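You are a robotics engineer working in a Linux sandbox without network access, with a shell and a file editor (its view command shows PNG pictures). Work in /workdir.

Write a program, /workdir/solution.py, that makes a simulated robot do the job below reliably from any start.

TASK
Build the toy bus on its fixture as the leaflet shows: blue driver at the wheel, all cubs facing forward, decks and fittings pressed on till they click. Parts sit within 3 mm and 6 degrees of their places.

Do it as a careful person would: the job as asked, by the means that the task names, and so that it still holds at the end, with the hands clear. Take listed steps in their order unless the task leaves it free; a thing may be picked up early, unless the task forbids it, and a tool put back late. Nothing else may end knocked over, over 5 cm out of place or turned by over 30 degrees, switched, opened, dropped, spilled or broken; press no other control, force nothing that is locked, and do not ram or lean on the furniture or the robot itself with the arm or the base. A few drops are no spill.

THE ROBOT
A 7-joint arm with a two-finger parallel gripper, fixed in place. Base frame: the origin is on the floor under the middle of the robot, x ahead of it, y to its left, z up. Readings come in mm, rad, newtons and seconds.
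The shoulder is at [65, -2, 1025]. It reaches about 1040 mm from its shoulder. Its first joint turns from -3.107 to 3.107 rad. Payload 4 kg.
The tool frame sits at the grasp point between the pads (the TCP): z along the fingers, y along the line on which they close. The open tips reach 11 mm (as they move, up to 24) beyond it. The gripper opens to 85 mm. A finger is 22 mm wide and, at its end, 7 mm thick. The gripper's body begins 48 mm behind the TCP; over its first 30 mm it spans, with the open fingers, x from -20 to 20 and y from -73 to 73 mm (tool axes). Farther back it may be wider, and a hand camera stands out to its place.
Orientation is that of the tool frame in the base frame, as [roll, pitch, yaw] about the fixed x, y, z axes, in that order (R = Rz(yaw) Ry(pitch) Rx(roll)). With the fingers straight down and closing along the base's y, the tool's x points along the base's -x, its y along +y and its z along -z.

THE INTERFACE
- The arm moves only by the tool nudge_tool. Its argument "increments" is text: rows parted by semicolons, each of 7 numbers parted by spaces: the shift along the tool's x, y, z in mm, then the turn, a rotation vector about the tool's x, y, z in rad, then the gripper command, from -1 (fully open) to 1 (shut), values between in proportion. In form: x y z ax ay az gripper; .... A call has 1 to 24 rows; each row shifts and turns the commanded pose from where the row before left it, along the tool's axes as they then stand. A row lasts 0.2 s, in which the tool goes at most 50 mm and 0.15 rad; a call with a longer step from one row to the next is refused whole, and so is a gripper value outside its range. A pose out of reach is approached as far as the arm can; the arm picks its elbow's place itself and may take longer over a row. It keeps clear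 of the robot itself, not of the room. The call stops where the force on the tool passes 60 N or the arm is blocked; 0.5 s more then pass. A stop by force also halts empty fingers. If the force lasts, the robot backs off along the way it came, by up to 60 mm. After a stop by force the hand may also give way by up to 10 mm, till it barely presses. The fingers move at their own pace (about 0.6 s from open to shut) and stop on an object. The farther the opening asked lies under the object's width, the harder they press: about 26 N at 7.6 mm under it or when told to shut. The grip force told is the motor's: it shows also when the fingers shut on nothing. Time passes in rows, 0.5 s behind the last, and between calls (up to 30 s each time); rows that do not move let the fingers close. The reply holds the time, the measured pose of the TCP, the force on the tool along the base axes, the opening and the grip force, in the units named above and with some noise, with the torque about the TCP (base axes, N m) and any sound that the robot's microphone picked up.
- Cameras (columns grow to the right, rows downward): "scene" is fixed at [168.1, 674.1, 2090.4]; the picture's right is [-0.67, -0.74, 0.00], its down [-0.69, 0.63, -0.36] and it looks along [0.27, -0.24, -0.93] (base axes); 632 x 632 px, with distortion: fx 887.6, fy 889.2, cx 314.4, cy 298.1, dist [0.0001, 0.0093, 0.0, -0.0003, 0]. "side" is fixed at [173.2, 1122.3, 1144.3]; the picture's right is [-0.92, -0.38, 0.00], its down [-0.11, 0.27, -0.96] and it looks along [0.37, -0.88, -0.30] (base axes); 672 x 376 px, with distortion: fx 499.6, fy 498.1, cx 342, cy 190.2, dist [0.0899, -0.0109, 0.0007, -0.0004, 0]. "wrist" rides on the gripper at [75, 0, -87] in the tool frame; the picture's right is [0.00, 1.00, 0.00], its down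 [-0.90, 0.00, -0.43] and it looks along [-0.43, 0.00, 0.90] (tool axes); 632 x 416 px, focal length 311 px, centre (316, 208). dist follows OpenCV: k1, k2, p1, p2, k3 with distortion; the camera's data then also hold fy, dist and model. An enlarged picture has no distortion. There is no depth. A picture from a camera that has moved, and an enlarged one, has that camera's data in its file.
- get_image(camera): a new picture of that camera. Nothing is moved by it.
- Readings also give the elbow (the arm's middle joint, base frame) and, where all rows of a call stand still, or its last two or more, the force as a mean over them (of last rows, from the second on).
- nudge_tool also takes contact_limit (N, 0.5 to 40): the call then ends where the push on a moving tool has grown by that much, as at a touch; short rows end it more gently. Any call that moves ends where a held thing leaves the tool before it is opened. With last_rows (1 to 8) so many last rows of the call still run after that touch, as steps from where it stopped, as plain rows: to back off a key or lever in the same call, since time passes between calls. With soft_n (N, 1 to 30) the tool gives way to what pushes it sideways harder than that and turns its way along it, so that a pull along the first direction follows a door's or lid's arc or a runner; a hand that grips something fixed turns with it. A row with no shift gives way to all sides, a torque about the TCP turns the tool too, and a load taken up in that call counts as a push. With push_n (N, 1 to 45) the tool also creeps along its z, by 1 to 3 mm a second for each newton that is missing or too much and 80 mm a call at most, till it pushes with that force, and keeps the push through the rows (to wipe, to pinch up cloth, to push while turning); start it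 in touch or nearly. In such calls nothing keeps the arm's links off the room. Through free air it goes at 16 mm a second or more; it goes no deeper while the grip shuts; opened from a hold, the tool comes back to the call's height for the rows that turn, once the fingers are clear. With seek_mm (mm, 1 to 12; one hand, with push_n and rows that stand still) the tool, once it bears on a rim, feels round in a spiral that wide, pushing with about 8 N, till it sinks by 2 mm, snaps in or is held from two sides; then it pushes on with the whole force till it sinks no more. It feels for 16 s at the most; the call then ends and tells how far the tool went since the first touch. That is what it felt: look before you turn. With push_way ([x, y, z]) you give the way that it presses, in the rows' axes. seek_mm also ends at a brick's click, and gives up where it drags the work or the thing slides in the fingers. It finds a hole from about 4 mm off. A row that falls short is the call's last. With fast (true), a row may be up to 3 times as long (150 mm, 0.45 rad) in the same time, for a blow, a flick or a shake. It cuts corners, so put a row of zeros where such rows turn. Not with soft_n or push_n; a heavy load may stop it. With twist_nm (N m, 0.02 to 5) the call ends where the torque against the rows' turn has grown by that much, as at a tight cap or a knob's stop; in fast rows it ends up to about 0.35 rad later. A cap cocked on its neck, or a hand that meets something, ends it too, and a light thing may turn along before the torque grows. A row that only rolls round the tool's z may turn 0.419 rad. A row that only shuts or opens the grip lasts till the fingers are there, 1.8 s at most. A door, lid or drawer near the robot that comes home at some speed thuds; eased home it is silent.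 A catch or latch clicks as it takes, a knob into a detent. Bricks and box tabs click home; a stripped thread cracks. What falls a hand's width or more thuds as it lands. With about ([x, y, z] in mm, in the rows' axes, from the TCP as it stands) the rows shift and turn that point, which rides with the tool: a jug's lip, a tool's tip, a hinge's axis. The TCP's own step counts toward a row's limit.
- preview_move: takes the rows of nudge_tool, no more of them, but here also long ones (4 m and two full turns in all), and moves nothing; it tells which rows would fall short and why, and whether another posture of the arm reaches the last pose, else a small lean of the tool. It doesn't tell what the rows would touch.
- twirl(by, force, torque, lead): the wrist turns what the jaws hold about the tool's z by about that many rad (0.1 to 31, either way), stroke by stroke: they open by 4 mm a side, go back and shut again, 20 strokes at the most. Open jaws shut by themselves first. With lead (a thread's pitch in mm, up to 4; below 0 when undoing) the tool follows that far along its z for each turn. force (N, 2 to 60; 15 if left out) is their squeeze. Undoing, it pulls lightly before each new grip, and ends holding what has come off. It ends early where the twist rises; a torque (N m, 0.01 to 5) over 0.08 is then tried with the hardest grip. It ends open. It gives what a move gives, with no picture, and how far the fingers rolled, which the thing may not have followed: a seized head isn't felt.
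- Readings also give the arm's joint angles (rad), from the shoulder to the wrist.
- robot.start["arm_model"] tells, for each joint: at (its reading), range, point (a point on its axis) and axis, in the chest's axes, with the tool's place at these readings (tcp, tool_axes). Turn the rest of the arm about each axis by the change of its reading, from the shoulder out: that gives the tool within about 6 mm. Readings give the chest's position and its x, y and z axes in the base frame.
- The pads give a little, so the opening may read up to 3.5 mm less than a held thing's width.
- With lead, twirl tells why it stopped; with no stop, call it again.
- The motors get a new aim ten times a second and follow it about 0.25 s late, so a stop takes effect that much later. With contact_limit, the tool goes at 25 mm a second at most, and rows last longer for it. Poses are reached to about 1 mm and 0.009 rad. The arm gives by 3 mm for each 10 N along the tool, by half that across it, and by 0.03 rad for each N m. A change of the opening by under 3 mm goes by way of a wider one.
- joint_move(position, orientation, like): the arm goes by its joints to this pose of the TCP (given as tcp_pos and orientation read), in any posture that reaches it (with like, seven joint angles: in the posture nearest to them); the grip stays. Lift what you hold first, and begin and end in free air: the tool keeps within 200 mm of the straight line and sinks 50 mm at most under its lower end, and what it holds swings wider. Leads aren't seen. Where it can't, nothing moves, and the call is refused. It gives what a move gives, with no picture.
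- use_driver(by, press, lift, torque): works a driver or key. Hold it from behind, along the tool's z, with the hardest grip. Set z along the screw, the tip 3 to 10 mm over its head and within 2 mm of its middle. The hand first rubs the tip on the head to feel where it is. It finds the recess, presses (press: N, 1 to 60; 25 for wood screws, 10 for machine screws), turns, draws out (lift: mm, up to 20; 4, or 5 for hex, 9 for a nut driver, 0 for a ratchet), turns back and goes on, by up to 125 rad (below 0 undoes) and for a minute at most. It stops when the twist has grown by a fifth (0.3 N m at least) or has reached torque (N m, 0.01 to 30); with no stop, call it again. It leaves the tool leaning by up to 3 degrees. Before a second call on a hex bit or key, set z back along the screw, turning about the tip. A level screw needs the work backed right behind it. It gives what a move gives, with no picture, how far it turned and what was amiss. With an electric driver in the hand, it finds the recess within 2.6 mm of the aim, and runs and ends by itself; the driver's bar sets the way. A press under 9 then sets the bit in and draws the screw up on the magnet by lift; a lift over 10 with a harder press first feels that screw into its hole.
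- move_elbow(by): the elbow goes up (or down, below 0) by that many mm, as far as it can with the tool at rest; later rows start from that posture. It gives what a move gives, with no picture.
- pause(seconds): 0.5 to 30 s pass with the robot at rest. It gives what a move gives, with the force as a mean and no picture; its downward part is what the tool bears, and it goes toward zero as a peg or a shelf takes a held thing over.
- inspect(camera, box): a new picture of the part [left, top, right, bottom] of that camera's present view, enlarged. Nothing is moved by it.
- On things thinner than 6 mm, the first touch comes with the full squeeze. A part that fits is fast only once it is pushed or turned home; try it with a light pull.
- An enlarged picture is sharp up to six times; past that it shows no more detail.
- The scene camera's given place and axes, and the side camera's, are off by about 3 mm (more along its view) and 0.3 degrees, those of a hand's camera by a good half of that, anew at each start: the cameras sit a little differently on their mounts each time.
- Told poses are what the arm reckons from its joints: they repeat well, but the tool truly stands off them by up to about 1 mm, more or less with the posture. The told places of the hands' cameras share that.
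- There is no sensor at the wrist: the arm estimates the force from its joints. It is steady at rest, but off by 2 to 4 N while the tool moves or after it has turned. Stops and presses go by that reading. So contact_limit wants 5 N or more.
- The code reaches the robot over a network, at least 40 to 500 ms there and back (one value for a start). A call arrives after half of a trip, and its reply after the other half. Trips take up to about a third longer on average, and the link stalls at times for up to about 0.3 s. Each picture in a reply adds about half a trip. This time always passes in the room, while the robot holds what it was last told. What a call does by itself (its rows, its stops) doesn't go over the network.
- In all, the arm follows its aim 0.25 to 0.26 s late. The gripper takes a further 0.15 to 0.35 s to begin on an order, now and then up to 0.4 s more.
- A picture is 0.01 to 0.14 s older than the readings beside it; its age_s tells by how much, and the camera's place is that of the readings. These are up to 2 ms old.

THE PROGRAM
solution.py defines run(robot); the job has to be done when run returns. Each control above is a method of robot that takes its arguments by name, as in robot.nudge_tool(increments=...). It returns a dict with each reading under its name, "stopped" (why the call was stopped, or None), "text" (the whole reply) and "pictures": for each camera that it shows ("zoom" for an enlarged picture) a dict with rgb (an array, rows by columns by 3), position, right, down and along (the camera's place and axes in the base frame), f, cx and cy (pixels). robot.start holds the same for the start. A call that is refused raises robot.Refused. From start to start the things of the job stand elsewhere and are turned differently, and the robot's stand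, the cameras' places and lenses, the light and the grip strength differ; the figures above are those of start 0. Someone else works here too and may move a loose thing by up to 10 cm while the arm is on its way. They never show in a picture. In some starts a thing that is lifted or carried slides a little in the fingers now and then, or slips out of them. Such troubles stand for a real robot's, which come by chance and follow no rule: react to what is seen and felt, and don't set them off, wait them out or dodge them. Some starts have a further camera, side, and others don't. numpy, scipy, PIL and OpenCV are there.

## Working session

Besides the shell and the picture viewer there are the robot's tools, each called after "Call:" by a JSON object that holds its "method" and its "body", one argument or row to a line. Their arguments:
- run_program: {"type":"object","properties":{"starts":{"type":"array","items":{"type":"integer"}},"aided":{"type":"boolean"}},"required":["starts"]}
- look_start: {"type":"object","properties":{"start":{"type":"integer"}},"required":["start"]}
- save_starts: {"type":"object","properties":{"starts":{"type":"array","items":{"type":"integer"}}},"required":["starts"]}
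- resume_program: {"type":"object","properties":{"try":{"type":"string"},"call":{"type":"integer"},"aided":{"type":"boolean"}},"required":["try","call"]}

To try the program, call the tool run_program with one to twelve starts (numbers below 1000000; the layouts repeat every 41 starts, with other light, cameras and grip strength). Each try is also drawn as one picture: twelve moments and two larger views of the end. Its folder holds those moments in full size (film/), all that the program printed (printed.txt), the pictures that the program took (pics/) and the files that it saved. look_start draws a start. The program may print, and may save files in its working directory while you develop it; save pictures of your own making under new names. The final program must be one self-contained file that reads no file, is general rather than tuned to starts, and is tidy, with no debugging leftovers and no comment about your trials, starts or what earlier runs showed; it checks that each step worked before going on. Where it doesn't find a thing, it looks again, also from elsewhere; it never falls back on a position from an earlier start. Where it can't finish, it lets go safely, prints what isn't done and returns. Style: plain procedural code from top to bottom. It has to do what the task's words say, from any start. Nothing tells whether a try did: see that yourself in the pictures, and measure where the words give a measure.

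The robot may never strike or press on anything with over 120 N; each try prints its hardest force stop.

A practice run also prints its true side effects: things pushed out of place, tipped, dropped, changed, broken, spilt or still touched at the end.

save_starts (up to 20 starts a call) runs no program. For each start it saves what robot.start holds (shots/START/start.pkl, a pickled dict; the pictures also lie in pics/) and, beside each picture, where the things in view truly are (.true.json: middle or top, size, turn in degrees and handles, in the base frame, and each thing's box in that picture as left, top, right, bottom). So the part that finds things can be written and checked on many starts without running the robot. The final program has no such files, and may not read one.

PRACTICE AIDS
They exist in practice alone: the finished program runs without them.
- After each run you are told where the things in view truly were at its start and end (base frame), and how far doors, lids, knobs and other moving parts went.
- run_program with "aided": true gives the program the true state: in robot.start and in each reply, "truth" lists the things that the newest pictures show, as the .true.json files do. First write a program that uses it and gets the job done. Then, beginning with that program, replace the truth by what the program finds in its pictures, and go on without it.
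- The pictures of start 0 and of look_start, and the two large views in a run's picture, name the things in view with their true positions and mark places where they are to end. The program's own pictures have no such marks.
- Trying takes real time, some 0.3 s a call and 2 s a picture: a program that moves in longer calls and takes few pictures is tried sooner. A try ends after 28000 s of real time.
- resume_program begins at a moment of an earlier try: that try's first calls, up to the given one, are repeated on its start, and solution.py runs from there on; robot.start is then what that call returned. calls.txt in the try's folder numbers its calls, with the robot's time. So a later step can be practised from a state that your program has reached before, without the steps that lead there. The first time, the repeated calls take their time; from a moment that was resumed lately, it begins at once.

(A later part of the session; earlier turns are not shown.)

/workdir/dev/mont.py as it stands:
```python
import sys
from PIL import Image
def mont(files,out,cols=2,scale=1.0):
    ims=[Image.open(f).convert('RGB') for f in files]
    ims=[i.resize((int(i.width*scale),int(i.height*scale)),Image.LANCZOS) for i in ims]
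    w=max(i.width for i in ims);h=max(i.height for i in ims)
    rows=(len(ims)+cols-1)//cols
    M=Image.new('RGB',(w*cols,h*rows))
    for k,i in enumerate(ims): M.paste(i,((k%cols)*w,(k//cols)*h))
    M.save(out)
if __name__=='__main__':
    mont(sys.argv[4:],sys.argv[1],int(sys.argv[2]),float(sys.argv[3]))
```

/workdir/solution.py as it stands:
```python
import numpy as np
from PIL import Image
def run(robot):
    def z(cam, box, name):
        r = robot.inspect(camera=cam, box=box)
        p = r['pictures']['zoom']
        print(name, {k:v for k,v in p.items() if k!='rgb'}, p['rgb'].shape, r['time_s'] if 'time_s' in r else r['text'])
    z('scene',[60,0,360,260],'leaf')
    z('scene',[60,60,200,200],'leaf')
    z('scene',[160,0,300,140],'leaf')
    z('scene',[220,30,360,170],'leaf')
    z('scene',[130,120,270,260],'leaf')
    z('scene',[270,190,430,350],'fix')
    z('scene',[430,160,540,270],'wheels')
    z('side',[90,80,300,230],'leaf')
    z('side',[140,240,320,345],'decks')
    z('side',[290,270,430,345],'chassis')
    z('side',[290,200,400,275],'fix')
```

View /workdir/dev/m1.png

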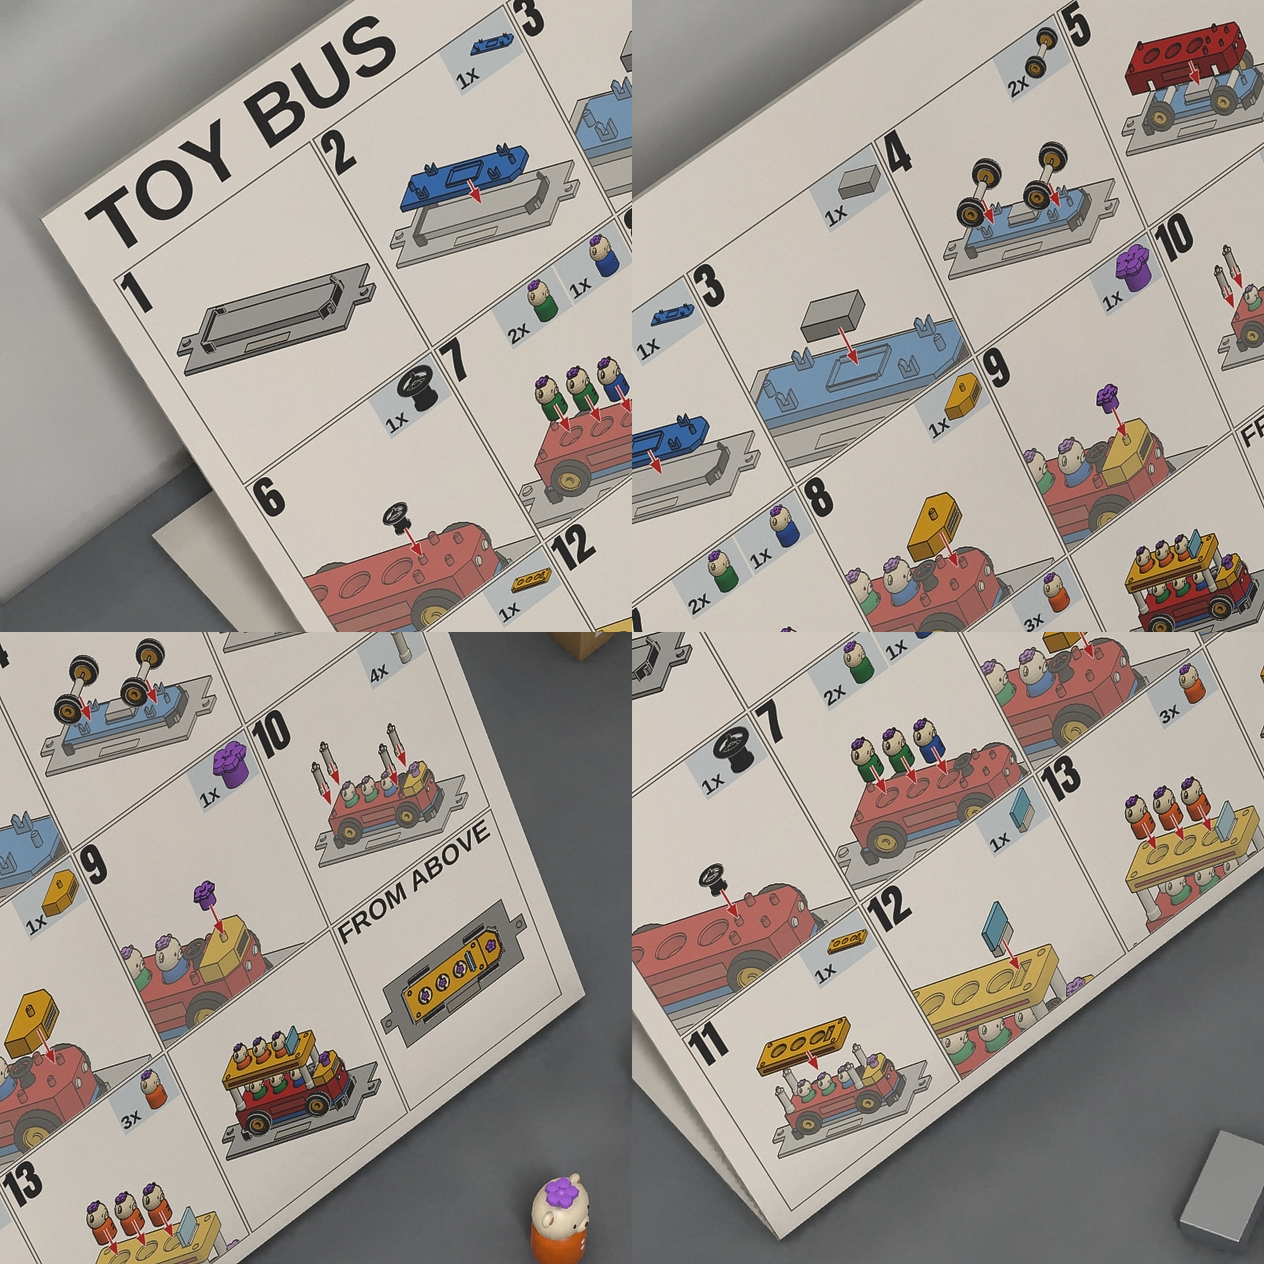

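View /workdir/dev/m2.png

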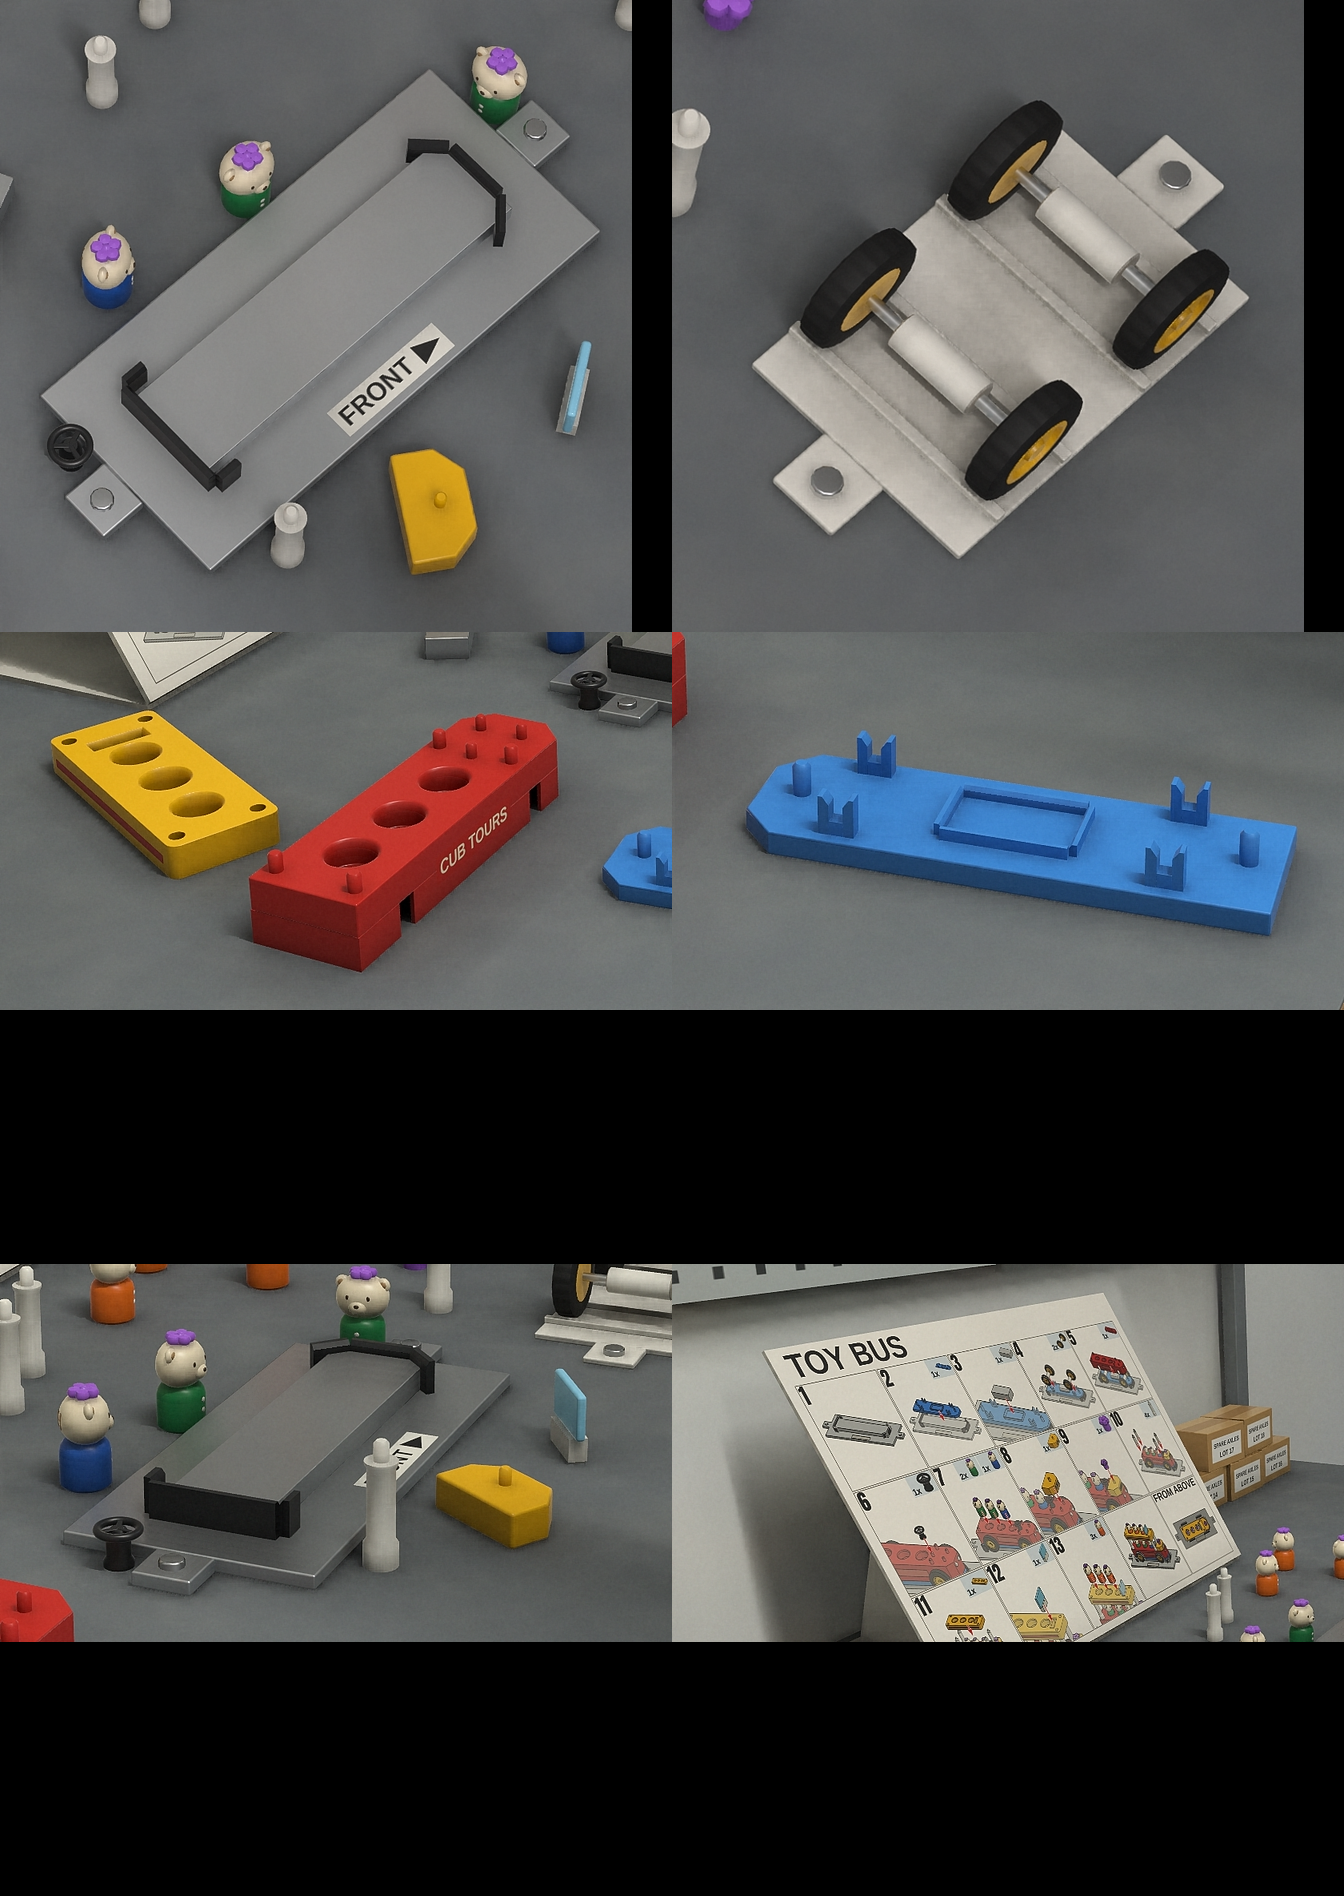

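```bash
cd /workdir; python3 - <<'E'
import pickle, numpy as np
from PIL import Image
for s in range(20):
    d=pickle.load(open(f'shots/{s}/start.pkl','rb'))
    p=d['pictures']
    print(s,d['tcp_pos'],d['orientation'],d['chest position'],list(p), p['scene']['position'],p['scene']['along'],p['scene']['f'],p['scene']['rgb'].shape,p['wrist']['f'],p['wrist']['rgb'].shape)
E
python3 dev/mont.py dev/m1.png 3 1 shots/{1,2,3,4,5,6}/pics/000_scene.png;python3 dev/mont.py dev/m2.png 3 1 shots/{7,8,9,10,11,12}/pics/000_scene.png
```

```text
0 [203.1, 413.4, 1021.5] [-3.141, 0.002, 3.14] [0.1, 0.2, 1024.8] ['scene', 'wrist', 'side'] [ 168.1  674.1 2090.4] [ 0.2675 -0.2441 -0.9321] 887.6 (632, 632, 3) 311.2 (416, 632, 3)
1 [359.3, 287.4, 1078.0] [3.14, 0.0, -3.141] [-0.1, 0.0, 1024.7] ['scene', 'wrist', 'side'] [ 610.9  140.3 1790.2] [-0.1609  0.1842 -0.9696] 538.5 (632, 632, 3) 311.2 (416, 632, 3)
2 [558.8, -6.2, 995.3] [-3.141, 0.0, 3.142] [-0.0, 0.0, 1024.9] ['scene', 'wrist', 'side'] [ 799.8  -52.9 2197.9] [-0.2013  0.196  -0.9597] 887.6 (632, 632, 3) 311.2 (416, 632, 3)
3 [432.5, -157.2, 1063.5] [3.141, 0.002, 3.142] [0.1, -0.1, 1024.8] ['scene', 'wrist', 'side'] [ 149.3  225.7 1762. ] [ 0.2925 -0.0643 -0.9541] 638.9 (632, 632, 3) 311.2 (416, 632, 3)
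4 [441.5, -128.8, 1068.5] [3.141, 0.0, -3.141] [0.1, 0.0, 1024.9] ['scene', 'wrist', 'side'] [ 316.6  351.3 1854.6] [ 0.1454 -0.0334 -0.9888] 612.4 (632, 632, 3) 311.2 (416, 632, 3)
5 [279.2, 365.1, 1033.1] [-3.141, 0.0, 3.141] [-0.1, 0.1, 1024.8] ['scene', 'wrist', 'side'] [ 323.4  328.5 1783.7] [ 0.2065 -0.0583 -0.9767] 624.6 (632, 632, 3) 311.2 (416, 632, 3)
6 [527.1, 136.4, 993.6] [3.142, 0.0, -3.141] [0.2, 0.0, 1025.0] ['scene', 'wrist', 'side'] [ 698.3  312.4 2226.1] [-0.0956 -0.0186 -0.9952] 882.1 (632, 632, 3) 311.2 (416, 632, 3)
7 [528.0, 129.6, 1079.0] [-3.141, 0.0, 3.14] [0.2, 0.1, 1024.9] ['scene', 'wrist', 'side'] [ 118.2  399.7 1748.8] [ 0.2981 -0.2203 -0.9288] 713.7 (632, 632, 3) 311.2 (416, 632, 3)
8 [431.7, -108.7, 1062.8] [-3.141, 0.0, 3.141] [0.1, -0.1, 1024.9] ['scene', 'wrist', 'side'] [ 321.4  135.4 1872.6] [ 0.1679  0.119  -0.9786] 716.5 (632, 632, 3) 311.2 (416, 632, 3)
9 [305.8, 329.0, 1017.3] [-3.141, 0.0, -3.141] [-0.1, -0.0, 1024.9] ['scene', 'wrist', 'side'] [ 263.8  169.2 1808.5] [ 0.186   0.1907 -0.9639] 678.5 (632, 632, 3) 311.2 (416, 632, 3)
10 [260.7, 388.1, 1053.9] [-3.141, 0.0, 3.141] [-0.2, 0.0, 1024.8] ['scene', 'wrist', 'side'] [ 231.9  187.1 1777.5] [ 0.2003  0.1014 -0.9745] 592.8 (632, 632, 3) 311.2 (416, 632, 3)
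11 [356.3, 290.4, 1021.9] [3.142, 0.0, 3.141] [0.0, 0.0, 1024.7] ['scene', 'wrist', 'side'] [ 511.3  132.3 1842. ] [ 0.0779  0.0654 -0.9948] 705.7 (632, 632, 3) 311.2 (416, 632, 3)
12 [134.7, 421.5, 1043.2] [3.14, 0.0, -3.141] [-0.1, 0.1, 1024.7] ['scene', 'wrist', 'side'] [ 106.9  183.  1853.5] [ 0.4238  0.0684 -0.9032] 754.9 (632, 632, 3) 311.2 (416, 632, 3)
13 [340.1, 309.7, 992.8] [-3.141, 0.0, 3.141] [0.0, -0.0, 1024.8] ['scene', 'wrist', 'side'] [ 276.   536.3 1840.4] [ 0.1865 -0.0774 -0.9794] 633.9 (632, 632, 3) 311.2 (416, 632, 3)
14 [346.7, 235.5, 1064.4] [-3.141, 0.0, 3.141] [0.2, -0.0, 1024.7] ['scene', 'wrist', 'side'] [ 383.    67.2 1869.9] [ 0.1957  0.084  -0.9771] 771.4 (632, 632, 3) 311.2 (416, 632, 3)
15 [242.5, 453.2, 999.1] [3.141, 0.0, -3.141] [0.0, 0.1, 1024.8] ['scene', 'wrist', 'side'] [ 217.4  287.3 1744.6] [ 0.281   0.1682 -0.9448] 617.4 (632, 632, 3) 311.2 (416, 632, 3)
16 [439.1, -113.3, 1080.3] [-3.141, -0.002, -3.138] [0.1, -0.0, 1024.7] ['scene', 'wrist', 'side'] [ 357.7  394.9 1808. ] [ 0.179  -0.0648 -0.9817] 593.0 (632, 632, 3) 311.2 (416, 632, 3)
17 [540.4, -58.6, 987.6] [3.141, 0.002, -3.142] [0.0, 0.0, 1024.9] ['scene', 'wrist', 'side'] [ 369.7  460.9 1819.6] [ 0.0909 -0.2792 -0.9559] 653.2 (632, 632, 3) 311.2 (416, 632, 3)
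18 [542.3, 249.7, 982.3] [3.141, 0.0, -3.141] [-0.2, -0.1, 1024.7] ['scene', 'wrist', 'side'] [ 834.5   48.8 2112.2] [-0.302   0.1366 -0.9435] 878.2 (632, 632, 3) 311.2 (416, 632, 3)
19 [448.5, 102.3, 1055.3] [3.142, 0.0, -3.141] [-0.1, 0.1, 1024.8] ['scene', 'wrist', 'side'] [  65.2  434.5 2060.3] [ 0.2832 -0.2084 -0.9361] 887.6 (632, 632, 3) 311.2 (416, 632, 3)
```

View /workdir/dev/m1.png

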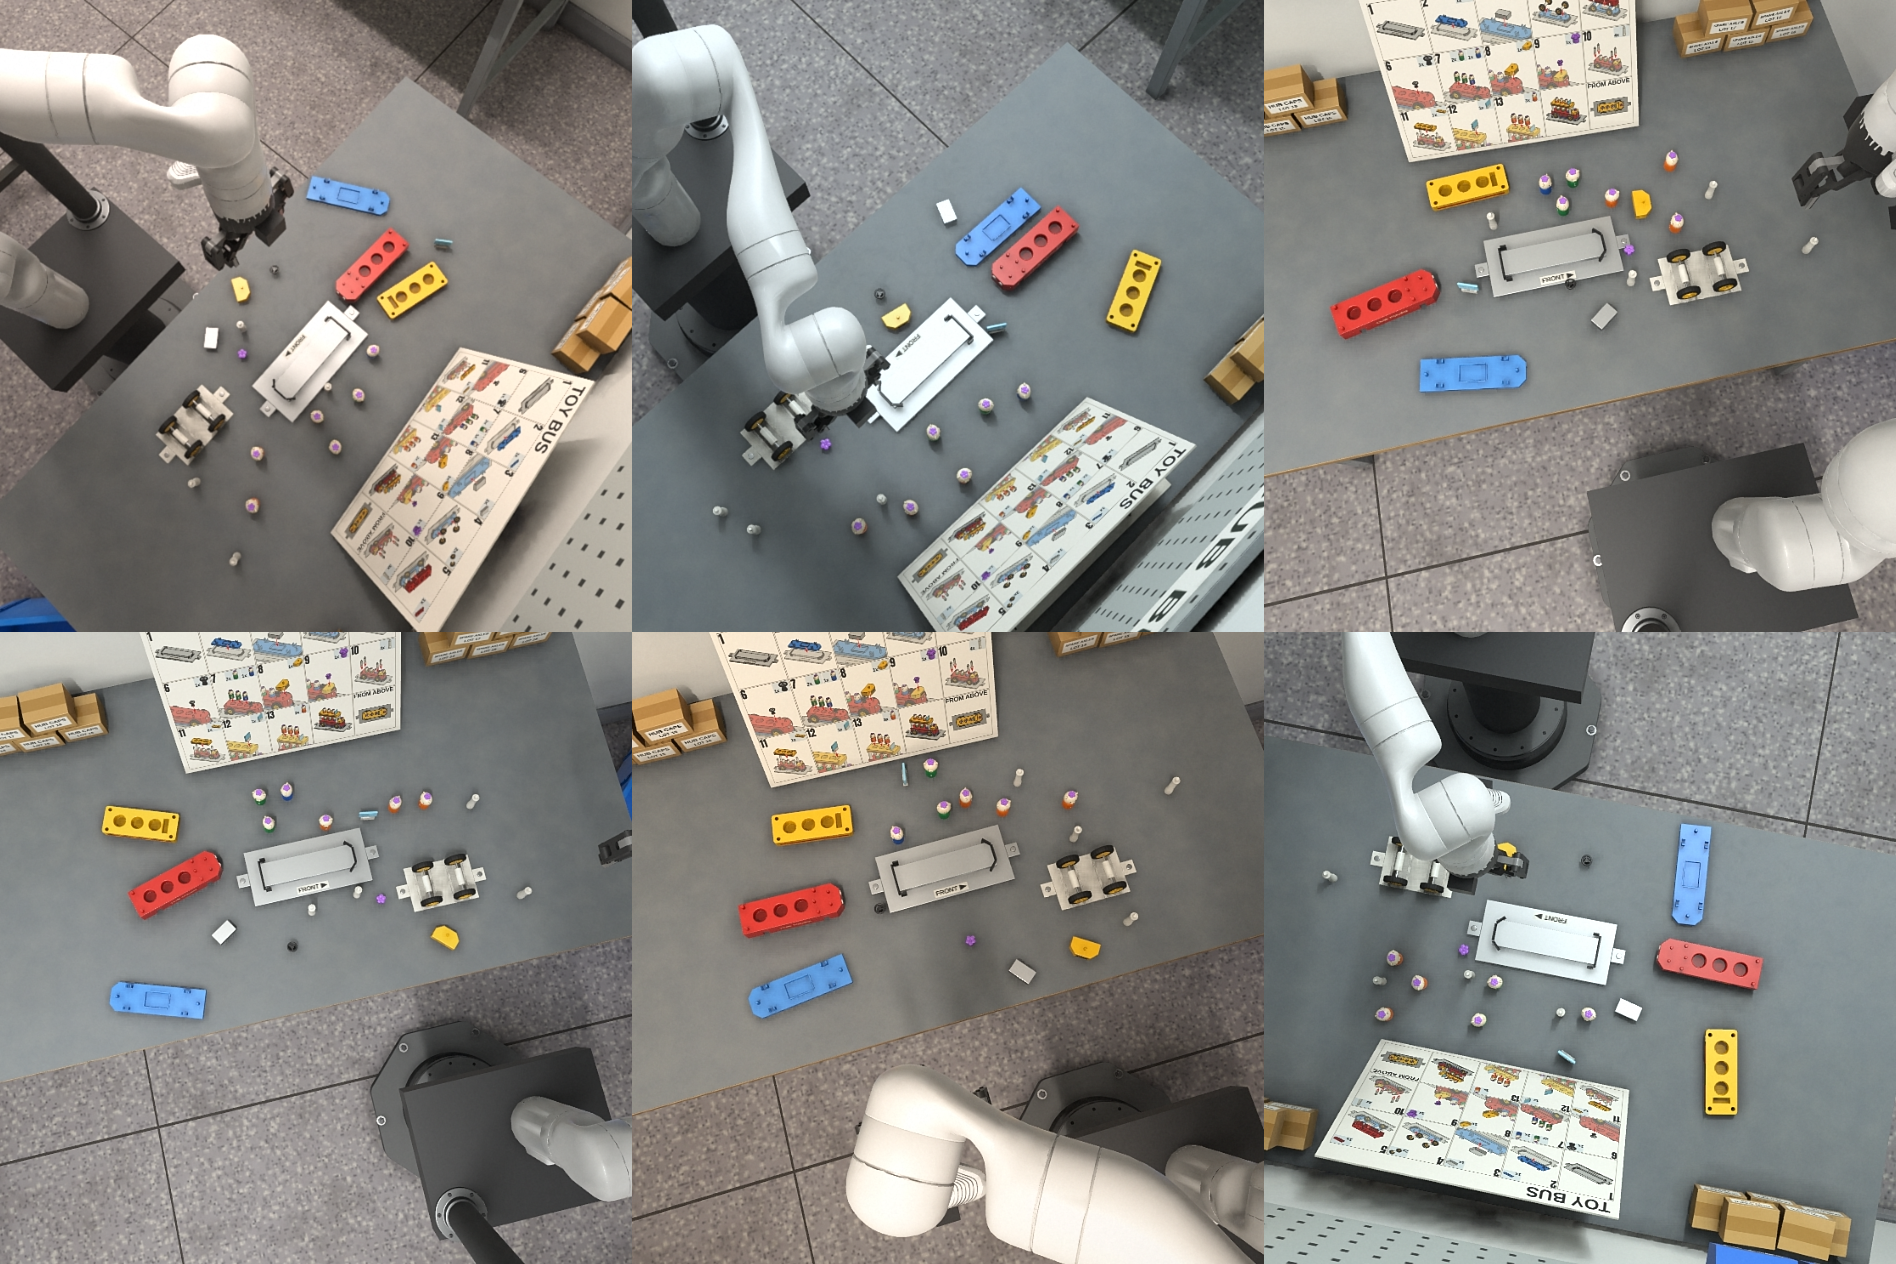

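View /workdir/dev/m2.png

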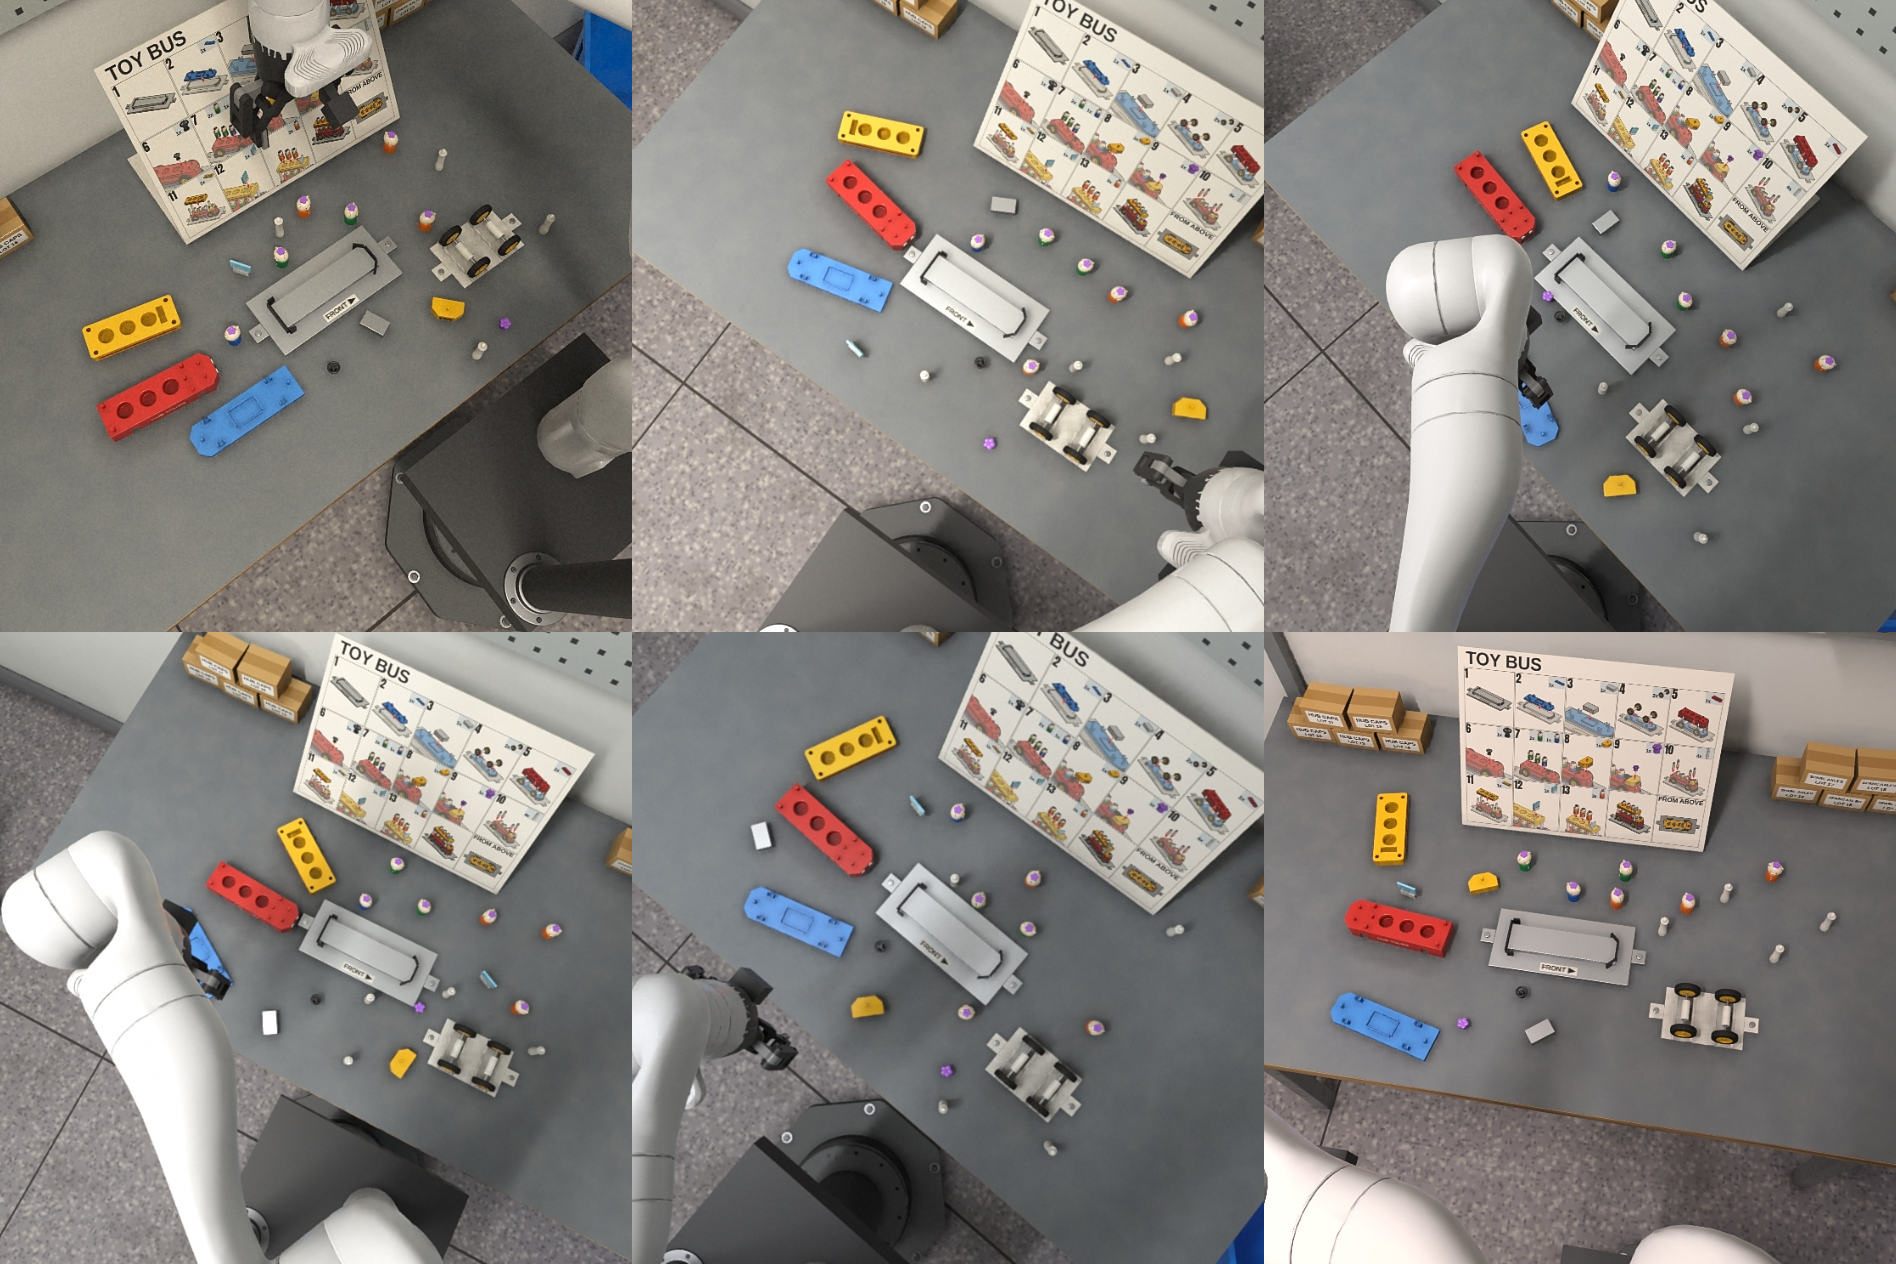

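```bash
cd /workdir; cat > dev/lib0.py <<'E'
import numpy as np, pickle, time
from scipy.spatial.transform import Rotation as Rot
S={}
def note(r):
    S['p']=np.array(r['tcp_pos'],float); S['R']=Rot.from_euler('xyz',r['orientation']).as_matrix(); S['last']=r
    return r
def down(yaw,tilt=0):
    # tool x along heading yaw (deg)
    return Rot.from_euler('z',yaw,degrees=True).as_matrix()@np.diag([1.,-1,-1])@Rot.from_euler('y',tilt,degrees=True).as_matrix()
def go(robot,p,R=None,g=None,step=45,**kw):
    if g is not None: S['g']=g
    p=np.array(p,float); R=S['R'] if R is None else R
    p0,R0=S['p'],S['R']
    rv=Rot.from_matrix(R0.T@R).as_rotvec()
    n=max(1,int(np.ceil(max(np.linalg.norm(p-p0)/step,np.linalg.norm(rv)/0.14))))
    rows=[]
    for i in range(n):
        Ri=R0@Rot.from_rotvec(rv*i/n).as_matrix()
        d=Ri.T@(p-p0)/n
        rows.append(' '.join('%.4f'%v for v in [*d,*(rv/n),S['g']]))
    for k in range(0,n,24):
        r=note(robot.nudge_tool(increments='; '.join(rows[k:k+24]),**kw))
    return r
E
cat dev/lib0.py > solution.py; cat >> solution.py <<'E'
def run(robot):
    note(robot.start); S['g']=-1
    t=time.time()
    r=go(robot,[400,300,950],down(180)); print(r['text'],r.keys(),r['pictures'].keys(),time.time()-t)
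    r=go(robot,[400,300,950],down(180)); print(r['text'],time.time()-t)
    r=note(robot.joint_move(position=[500,220,900],orientation=[np.pi,0,np.pi])); print(r['text'],time.time()-t)
    r=robot.get_image(camera='wrist'); print(r['text'],r.keys(),time.time()-t)
    r=robot.inspect(camera='wrist',box=[216,142,416,274]); print(r['text'],r.keys(),time.time()-t)
    print(robot.preview_move(increments='0 0 0 0 0 3 -1')['text'])
    print(robot.preview_move(increments='0 0 0 0 0 -3 -1')['text'])
    for g in [-0.5,0,0.5,0.8,1]:
        r=go(robot,S['p'],g=g); print(g,r['gripper_width'],r['gripper_force'],r['tcp_pos'],r['time_s'])
    print([m for m in dir(robot) if not m.startswith('_')])
E
```

```text
(no output)
```

Call:
{"method": "run_program", "body": {
  "starts": [0],
  "aided": true
}}

```text
start 0: the program ran to its end; ended at 12 s after 12 calls; force stops 0; side effects: none; picture: runs/003_start0/film.png
truly, at the start (base frame, mm): bus chassis middle [405.0, 492.0, 750.0], turned 6.0 degrees; ballast weight middle [682.0, 319.0, 746.0], turned -64.0 degrees; wheel set middle [465.0, 36.0, 763.0], turned -90.0 degrees; wheel set middle [465.0, -26.0, 763.0], turned -90.0 degrees; windscreen middle [452.0, 191.0, 755.0], turned 34.0 degrees; blue driver cub middle [620.0, 297.0, 761.0], turned -51.0 degrees; green passenger cub middle [612.0, 226.0, 761.0], turned -91.0 degrees; green passenger cub middle [573.0, 118.0, 761.0], turned -173.0 degrees; orange passenger cub middle [701.0, 116.0, 761.0], turned -74.0 degrees; orange passenger cub middle [721.0, 42.0, 761.0], turned 133.0 degrees; orange passenger cub middle [654.0, 42.0, 761.0], turned 61.0 degrees; lower deck middle [570.0, 526.0, 759.0], turned -91.0 degrees; steering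 wheel middle [574.0, 360.0, 748.0], turned -70.0 degrees; deck pillar middle [484.0, 322.0, 765.0], turned 44.0 degrees; deck pillar middle [689.0, 238.0, 765.0], turned -13.0 degrees; deck pillar middle [702.0, 196.0, 765.0], turned 116.0 degrees
truly, at the end (base frame, mm): bus chassis middle [405.0, 492.0, 750.0], turned 6.0 degrees; ballast weight middle [682.0, 319.0, 746.0], turned -64.0 degrees; wheel set middle [465.0, 36.0, 763.0], turned -90.0 degrees; wheel set middle [465.0, -26.0, 763.0], turned -90.0 degrees; windscreen middle [452.0, 191.0, 755.0], turned 34.0 degrees; blue driver cub middle [620.0, 297.0, 761.0], turned -51.0 degrees; green passenger cub middle [612.0, 226.0, 761.0], turned -91.0 degrees; green passenger cub middle [573.0, 118.0, 761.0], turned -173.0 degrees; orange passenger cub middle [701.0, 116.0, 761.0], turned -74.0 degrees; orange passenger cub middle [721.0, 42.0, 761.0], turned 133.0 degrees; orange passenger cub middle [654.0, 42.0, 761.0], turned 61.0 degrees; lower deck middle [570.0, 526.0, 759.0], turned -91.0 degrees; steering wheel middle [574.0, 360.0, 748.0], turned -70.0 degrees; deck pillar middle [484.0, 322.0, 765.0], turned 44.0 degrees; deck pillar middle [689.0, 238.0, 765.0], turned -13.0 degrees; deck pillar middle [702.0, 196.0, 765.0], turned 116.0 degrees
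time_s: 1.8
tcp_pos: [400.1, 299.8, 949.6]
orientation: [-3.141, -0.003, 3.14]
force: [-2.4, 0.2, 1.4]
torque: [0.01, -0.34, -0.16]
gripper_width: 85.3
gripper_force: 0.0
joint angles: [0.747, 0.431, 0.042, 1.628, -0.023, 1.084, 2.443]
elbow: [192.8, 115.8, 1407.0]
joints allow a turn about the tool's z of: [6.283, -1.745]
chest position: [0.1, 0.2, 1024.8]
chest axes: [[1.0, 0.0, 0.0], [0.0, 1.0, 0.0], [0.0, 0.0, 1.0]] dict_keys(['stopped', 'text', 'time_s', 'tcp_pos', 'orientation', 'force', 'torque', 'gripper_width', 'gripper_force', 'joint angles', 'elbow', "joints allow a turn about the tool's z of", 'chest position', 'chest axes', 'truth', 'pictures']) dict_keys([]) 0.9263279438018799
time_s: 2.6
tcp_pos: [399.9, 300.5, 949.8]
orientation: [-3.142, 0.002, -3.141]
force: [-1.3, -0.6, 1.5]
torque: [0.12, -0.2, -0.18]
gripper_width: 85.3
gripper_force: 0.0
joint angles: [0.752, 0.429, 0.044, 1.63, -0.019, 1.08, 2.438]
elbow: [192.1, 116.2, 1407.1]
joints allow a turn about the tool's z of: [6.283, -1.745]
chest position: [0.1, 0.2, 1024.8]
chest axes: [[1.0, 0.0, 0.0], [0.0, 1.0, 0.0], [0.0, 0.0, 1.0]] 1.3711607456207275
time_s: 4.8
tcp_pos: [500.0, 220.3, 899.7]
orientation: [-3.141, -0.002, 3.14]
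force: [-1.2, 0.9, 1.5]
torque: [-0.28, 0.12, 0.09]
gripper_width: 85.3
gripper_force: 0.0
joint angles: [0.22, 0.609, -0.384, 1.557, 0.251, 1.026, 2.468]
elbow: [293.9, 47.1, 1371.0]
chest position: [0.1, 0.2, 1024.8]
chest axes: [[1.0, -0.0001, 0.0], [0.0001, 1.0, 0.0], [0.0, 0.0, 1.0]] 2.83821439743042
taken dict_keys(['stopped', 'text', 'taken', 'truth', 'pictures']) 3.761418342590332
3.15 times; it has an f, cx and cy of its own dict_keys(['stopped', 'text', '3.15 times; it has an f, cx and cy of its own', 'truth', 'pictures']) 4.369654655456543
every row is in reach
would fall short: row 1 (row 1: joint 6, 7 at its end (1 is at the shoulder); short by 1.0 mm and 1.606 rad; another posture of the arm reaches the last pose)
-0.5 63.9 0.0 [500.0, 220.4, 900.2] 6.8
0 42.2 0.2 [500.0, 220.4, 900.2] 8.1
0.5 21.1 0.0 [500.0, 220.4, 900.2] 9.4
0.8 8.5 0.1 [500.0, 220.4, 900.2] 10.6
1 0.0 18.7 [500.0, 220.4, 900.2] 11.9
['Refused', 'start']
```

```bash
cd /workdir; cat > dev/cam.py <<'E'
import numpy as np, json, cv2
def load(path):
    c=json.load(open(path+'.json')); 
    for k in ('position','right','down','along'): c[k]=np.array(c[k],float)
    c['rgb']=cv2.imread(path+'.png')[:,:,::-1].copy(); return c
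def ray(c,u,v): return c['along']+c['right']*(u-c['cx'])/c['f']+c['down']*(v-c['cy'])/c['f']
def hit(c,u,v,z):
    d=ray(c,u,v); return c['position']+d*(z-c['position'][2])/d[2]
def proj(c,P):
    d=np.asarray(P,float)-c['position']; w=d@c['along']
    return np.stack([d@c['right']/w*c['f']+c['cx'],d@c['down']/w*c['f']+c['cy']],-1)
E
python3 - <<'E'
import sys; sys.path.insert(0,'dev')
from cam import *
c=load('shots/0/pics/000_scene')
for n,u,v,z in [('bonnet',379,320,750),('upper',152,313,755),('fix',348,270,750)]: print(n,hit(c,u,v,z))
c=load('runs/002_start0/pics/007_zoom')
print(hit(c,55,8,750),hit(c,18,125,785))
import pickle,glob
# spread of things
A=[]
for s in range(20):
    T=json.load(open(f'shots/{s}/pics/000_scene.true.json'))['things']
    for t in T: A.append((t['name'],*t['centre'],t['yaw'],t['tilt'],*t['size']))
for n in sorted(set(a[0] for a in A)):
    M=np.array([a[1:] for a in A if a[0]==n]); print(n,len(M),M.min(0),M.max(0))
print([(a[1],a[2]) for a in A if a[0]=='wheel set'][::2])
E
```

```text
bonnet [455.04498749 271.92194759 750.        ]
upper [707.96463506 534.01931194 755.        ]
fix [552.14858777 249.03014082 750.        ]
[593.81262314  -6.55737025 750.        ] [562.70448999  46.63459214 785.        ]
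ballast weight 20 [ 262.   38.  746. -156.    0.   40.   24.   13.] [769. 517. 746. 174.   0.  40.  24.  13.]
blue driver cub 20 [ 466.  159.  761. -175.    0.   26.   22.   42.] [800. 476. 761. 169.   0.  26.  22.  42.]
bus chassis 20 [ 309.  188.  750. -109.    0.  170.   52.   21.] [516. 661. 750. 137.   0. 170.  52.  21.]
deck pillar 60 [ 232. -258.  765. -173.    0.   14.   14.   50.] [806. 359. 765. 178.   0.  14.  14.  50.]
green passenger cub 40 [ 509.   17.  761. -178.    0.   26.   22.   42.] [831. 399. 761. 166.   0.  26.  22.  42.]
lower deck 20 [ 443.  384.  759. -100.    0.  170.   52.   38.] [646. 594. 759. 104.   0. 170.  52.  38.]
orange passenger cub 60 [ 443. -199.  761. -180.    0.   26.   22.   42.] [883. 240. 761. 180.   0.  26.  22.  42.]
steering wheel 20 [ 327.  150.  748. -165.    0.   19.   19.   16.] [608. 373. 748. 179.   0.  19.  19.  16.]
wheel set 40 [ 365. -126.  763.  -90.   90.   40.   40.   76.] [565. 136. 763. -90.  90.  40.  40.  76.]
windscreen 20 [ 369.  -16.  755. -100.    0.    8.   34.   31.] [832. 592. 755. 172.   0.   8.  34.  31.]
[(465.0, 36.0), (415.0, 36.0), (465.0, -64.0), (465.0, -14.0), (515.0, 86.0), (565.0, 36.0), (515.0, 36.0), (365.0, -64.0), (465.0, 36.0), (415.0, 136.0), (365.0, -14.0), (515.0, -14.0), (515.0, 86.0), (465.0, 136.0), (565.0, -14.0), (465.0, 86.0), (565.0, 36.0), (515.0, -64.0), (465.0, -14.0), (415.0, -64.0)]
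```

```bash
cd /workdir; cat > dev/lib0.py <<'E'
import numpy as np, pickle, time
from scipy.spatial.transform import Rotation as Rot
S={}
def note(r):
    S['p']=np.array(r['tcp_pos'],float); S['R']=Rot.from_euler('xyz',r['orientation']).as_matrix(); S['last']=r
    return r
def down(yaw,tilt=0):
    return Rot.from_euler('z',yaw,degrees=True).as_matrix()@np.diag([1.,-1,-1])@Rot.from_euler('y',-tilt,degrees=True).as_matrix()
def init(robot):
    note(robot.start); S['g']=-1; S['cp']=S['p'].copy(); S['cR']=S['R'].copy(); S['h']=180.; S['t']=0.
def go(robot,p,h=None,t=None,g=None,step=45,hold=1,**kw):
    if g is not None: S['g']=g
    h=S['h'] if h is None else h; t=S['t'] if t is None else t
    p=np.array(p,float)
    p0,h0,t0=S['cp'],S['h'],S['t']
    n=max(1,int(np.ceil(max(np.linalg.norm(p-p0)/step,np.hypot(h-h0,t-t0)/8))))
    rows=[]; pp,Rp=p0,S['cR']
    for i in range(1,n+1):
        pi=p0+(p-p0)*i/n; Ri=down(h0+(h-h0)*i/n,t0+(t-t0)*i/n)
        rows.append(' '.join('%.5f'%v for v in [*(Rp.T@(pi-pp)),*Rot.from_matrix(Rp.T@Ri).as_rotvec(),S['g']])); pp,Rp=pi,Ri
    rows+=['0 0 0 0 0 0 %.4f'%S['g']]*hold
    for k in range(0,len(rows),24):
        r=note(robot.nudge_tool(increments='; '.join(rows[k:k+24]),**kw))
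        if r['stopped']: print('STOP',r['stopped'])
    S['cp'],S['cR'],S['h'],S['t']=pp,Rp,h,t
    return r
CAM=np.array([75.,0,-87]); AL=np.array([-0.431,0,0.9023]); DN=np.array([-0.9023,0,-0.431]); RT=np.array([0,1.,0])
def zoom(robot,P,rad):
    d=S['R'].T@(np.array(P)-S['p'])-CAM; w=d@AL
    u=316+311.2*(d@RT)/w; v=208+311.2*(d@DN)/w
    hh=max(35,311.2*rad/w); hw=hh*632/416
    hh=min(hh,208);hw=min(hw,316)
    u=np.clip(u,hw,632-hw); v=np.clip(v,hh,416-hh)
    r=robot.inspect(camera='wrist',box=[int(round(u-hw)),int(round(v-hh)),int(round(u+hw)),int(round(v+hh))])
    p=dict(r['pictures']['zoom']); p['tcp']=S['p'].copy(); p['R']=S['R'].copy(); p['q']=S['last']['joint angles']
    return p
def view(robot,P,h,inc,dist):
    t=max(0,inc-15)
    a=np.radians(h); i=np.radians(inc)
    C=np.array(P)+dist*np.array([np.sin(i)*np.cos(a),np.sin(i)*np.sin(a),np.cos(i)])
    p=C-down(h,t)@CAM
    r=go(robot,p,h,t)
    e=np.linalg.norm(S['p']-p)
    if e>1.5: print('err',P,h,inc,e,r['joint angles'])
E
cat dev/lib0.py > solution.py; cat >> solution.py <<'E'
def run(robot):
    init(robot)
    go(robot,[400,300,1000])
    T=[('fix',[552,249,750],90,330),('chassis',[405,492,750],62,260),('lower',[570,526,765],65,260),('upper',[708,534,750],55,240),
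       ('wheels',[465,5,760],65,260),('bonnet',[455,272,750],22,210),('screen',[452,191,755],22,210),('steer',[574,360,748],20,210),
       ('ballast',[682,319,746],22,210),('pillar',[484,322,765],28,210),('cub',[654,42,761],26,210),('flower',[594,-7,748],18,210)]
    out={}
    for h,inc in [(150,0),(150,50),(90,50),(90,20),(0,25),(0,0),(-90,50),(-90,20),(-130,35)]:
        for n,P,rad,dist in T:
            view(robot,P,h,inc,dist)
            out[(n,h,inc)]=zoom(robot,P,rad)
        T=T[::-1]
    pickle.dump(out,open('geo0.pkl','wb'))
E
```

```text
(no output)
```

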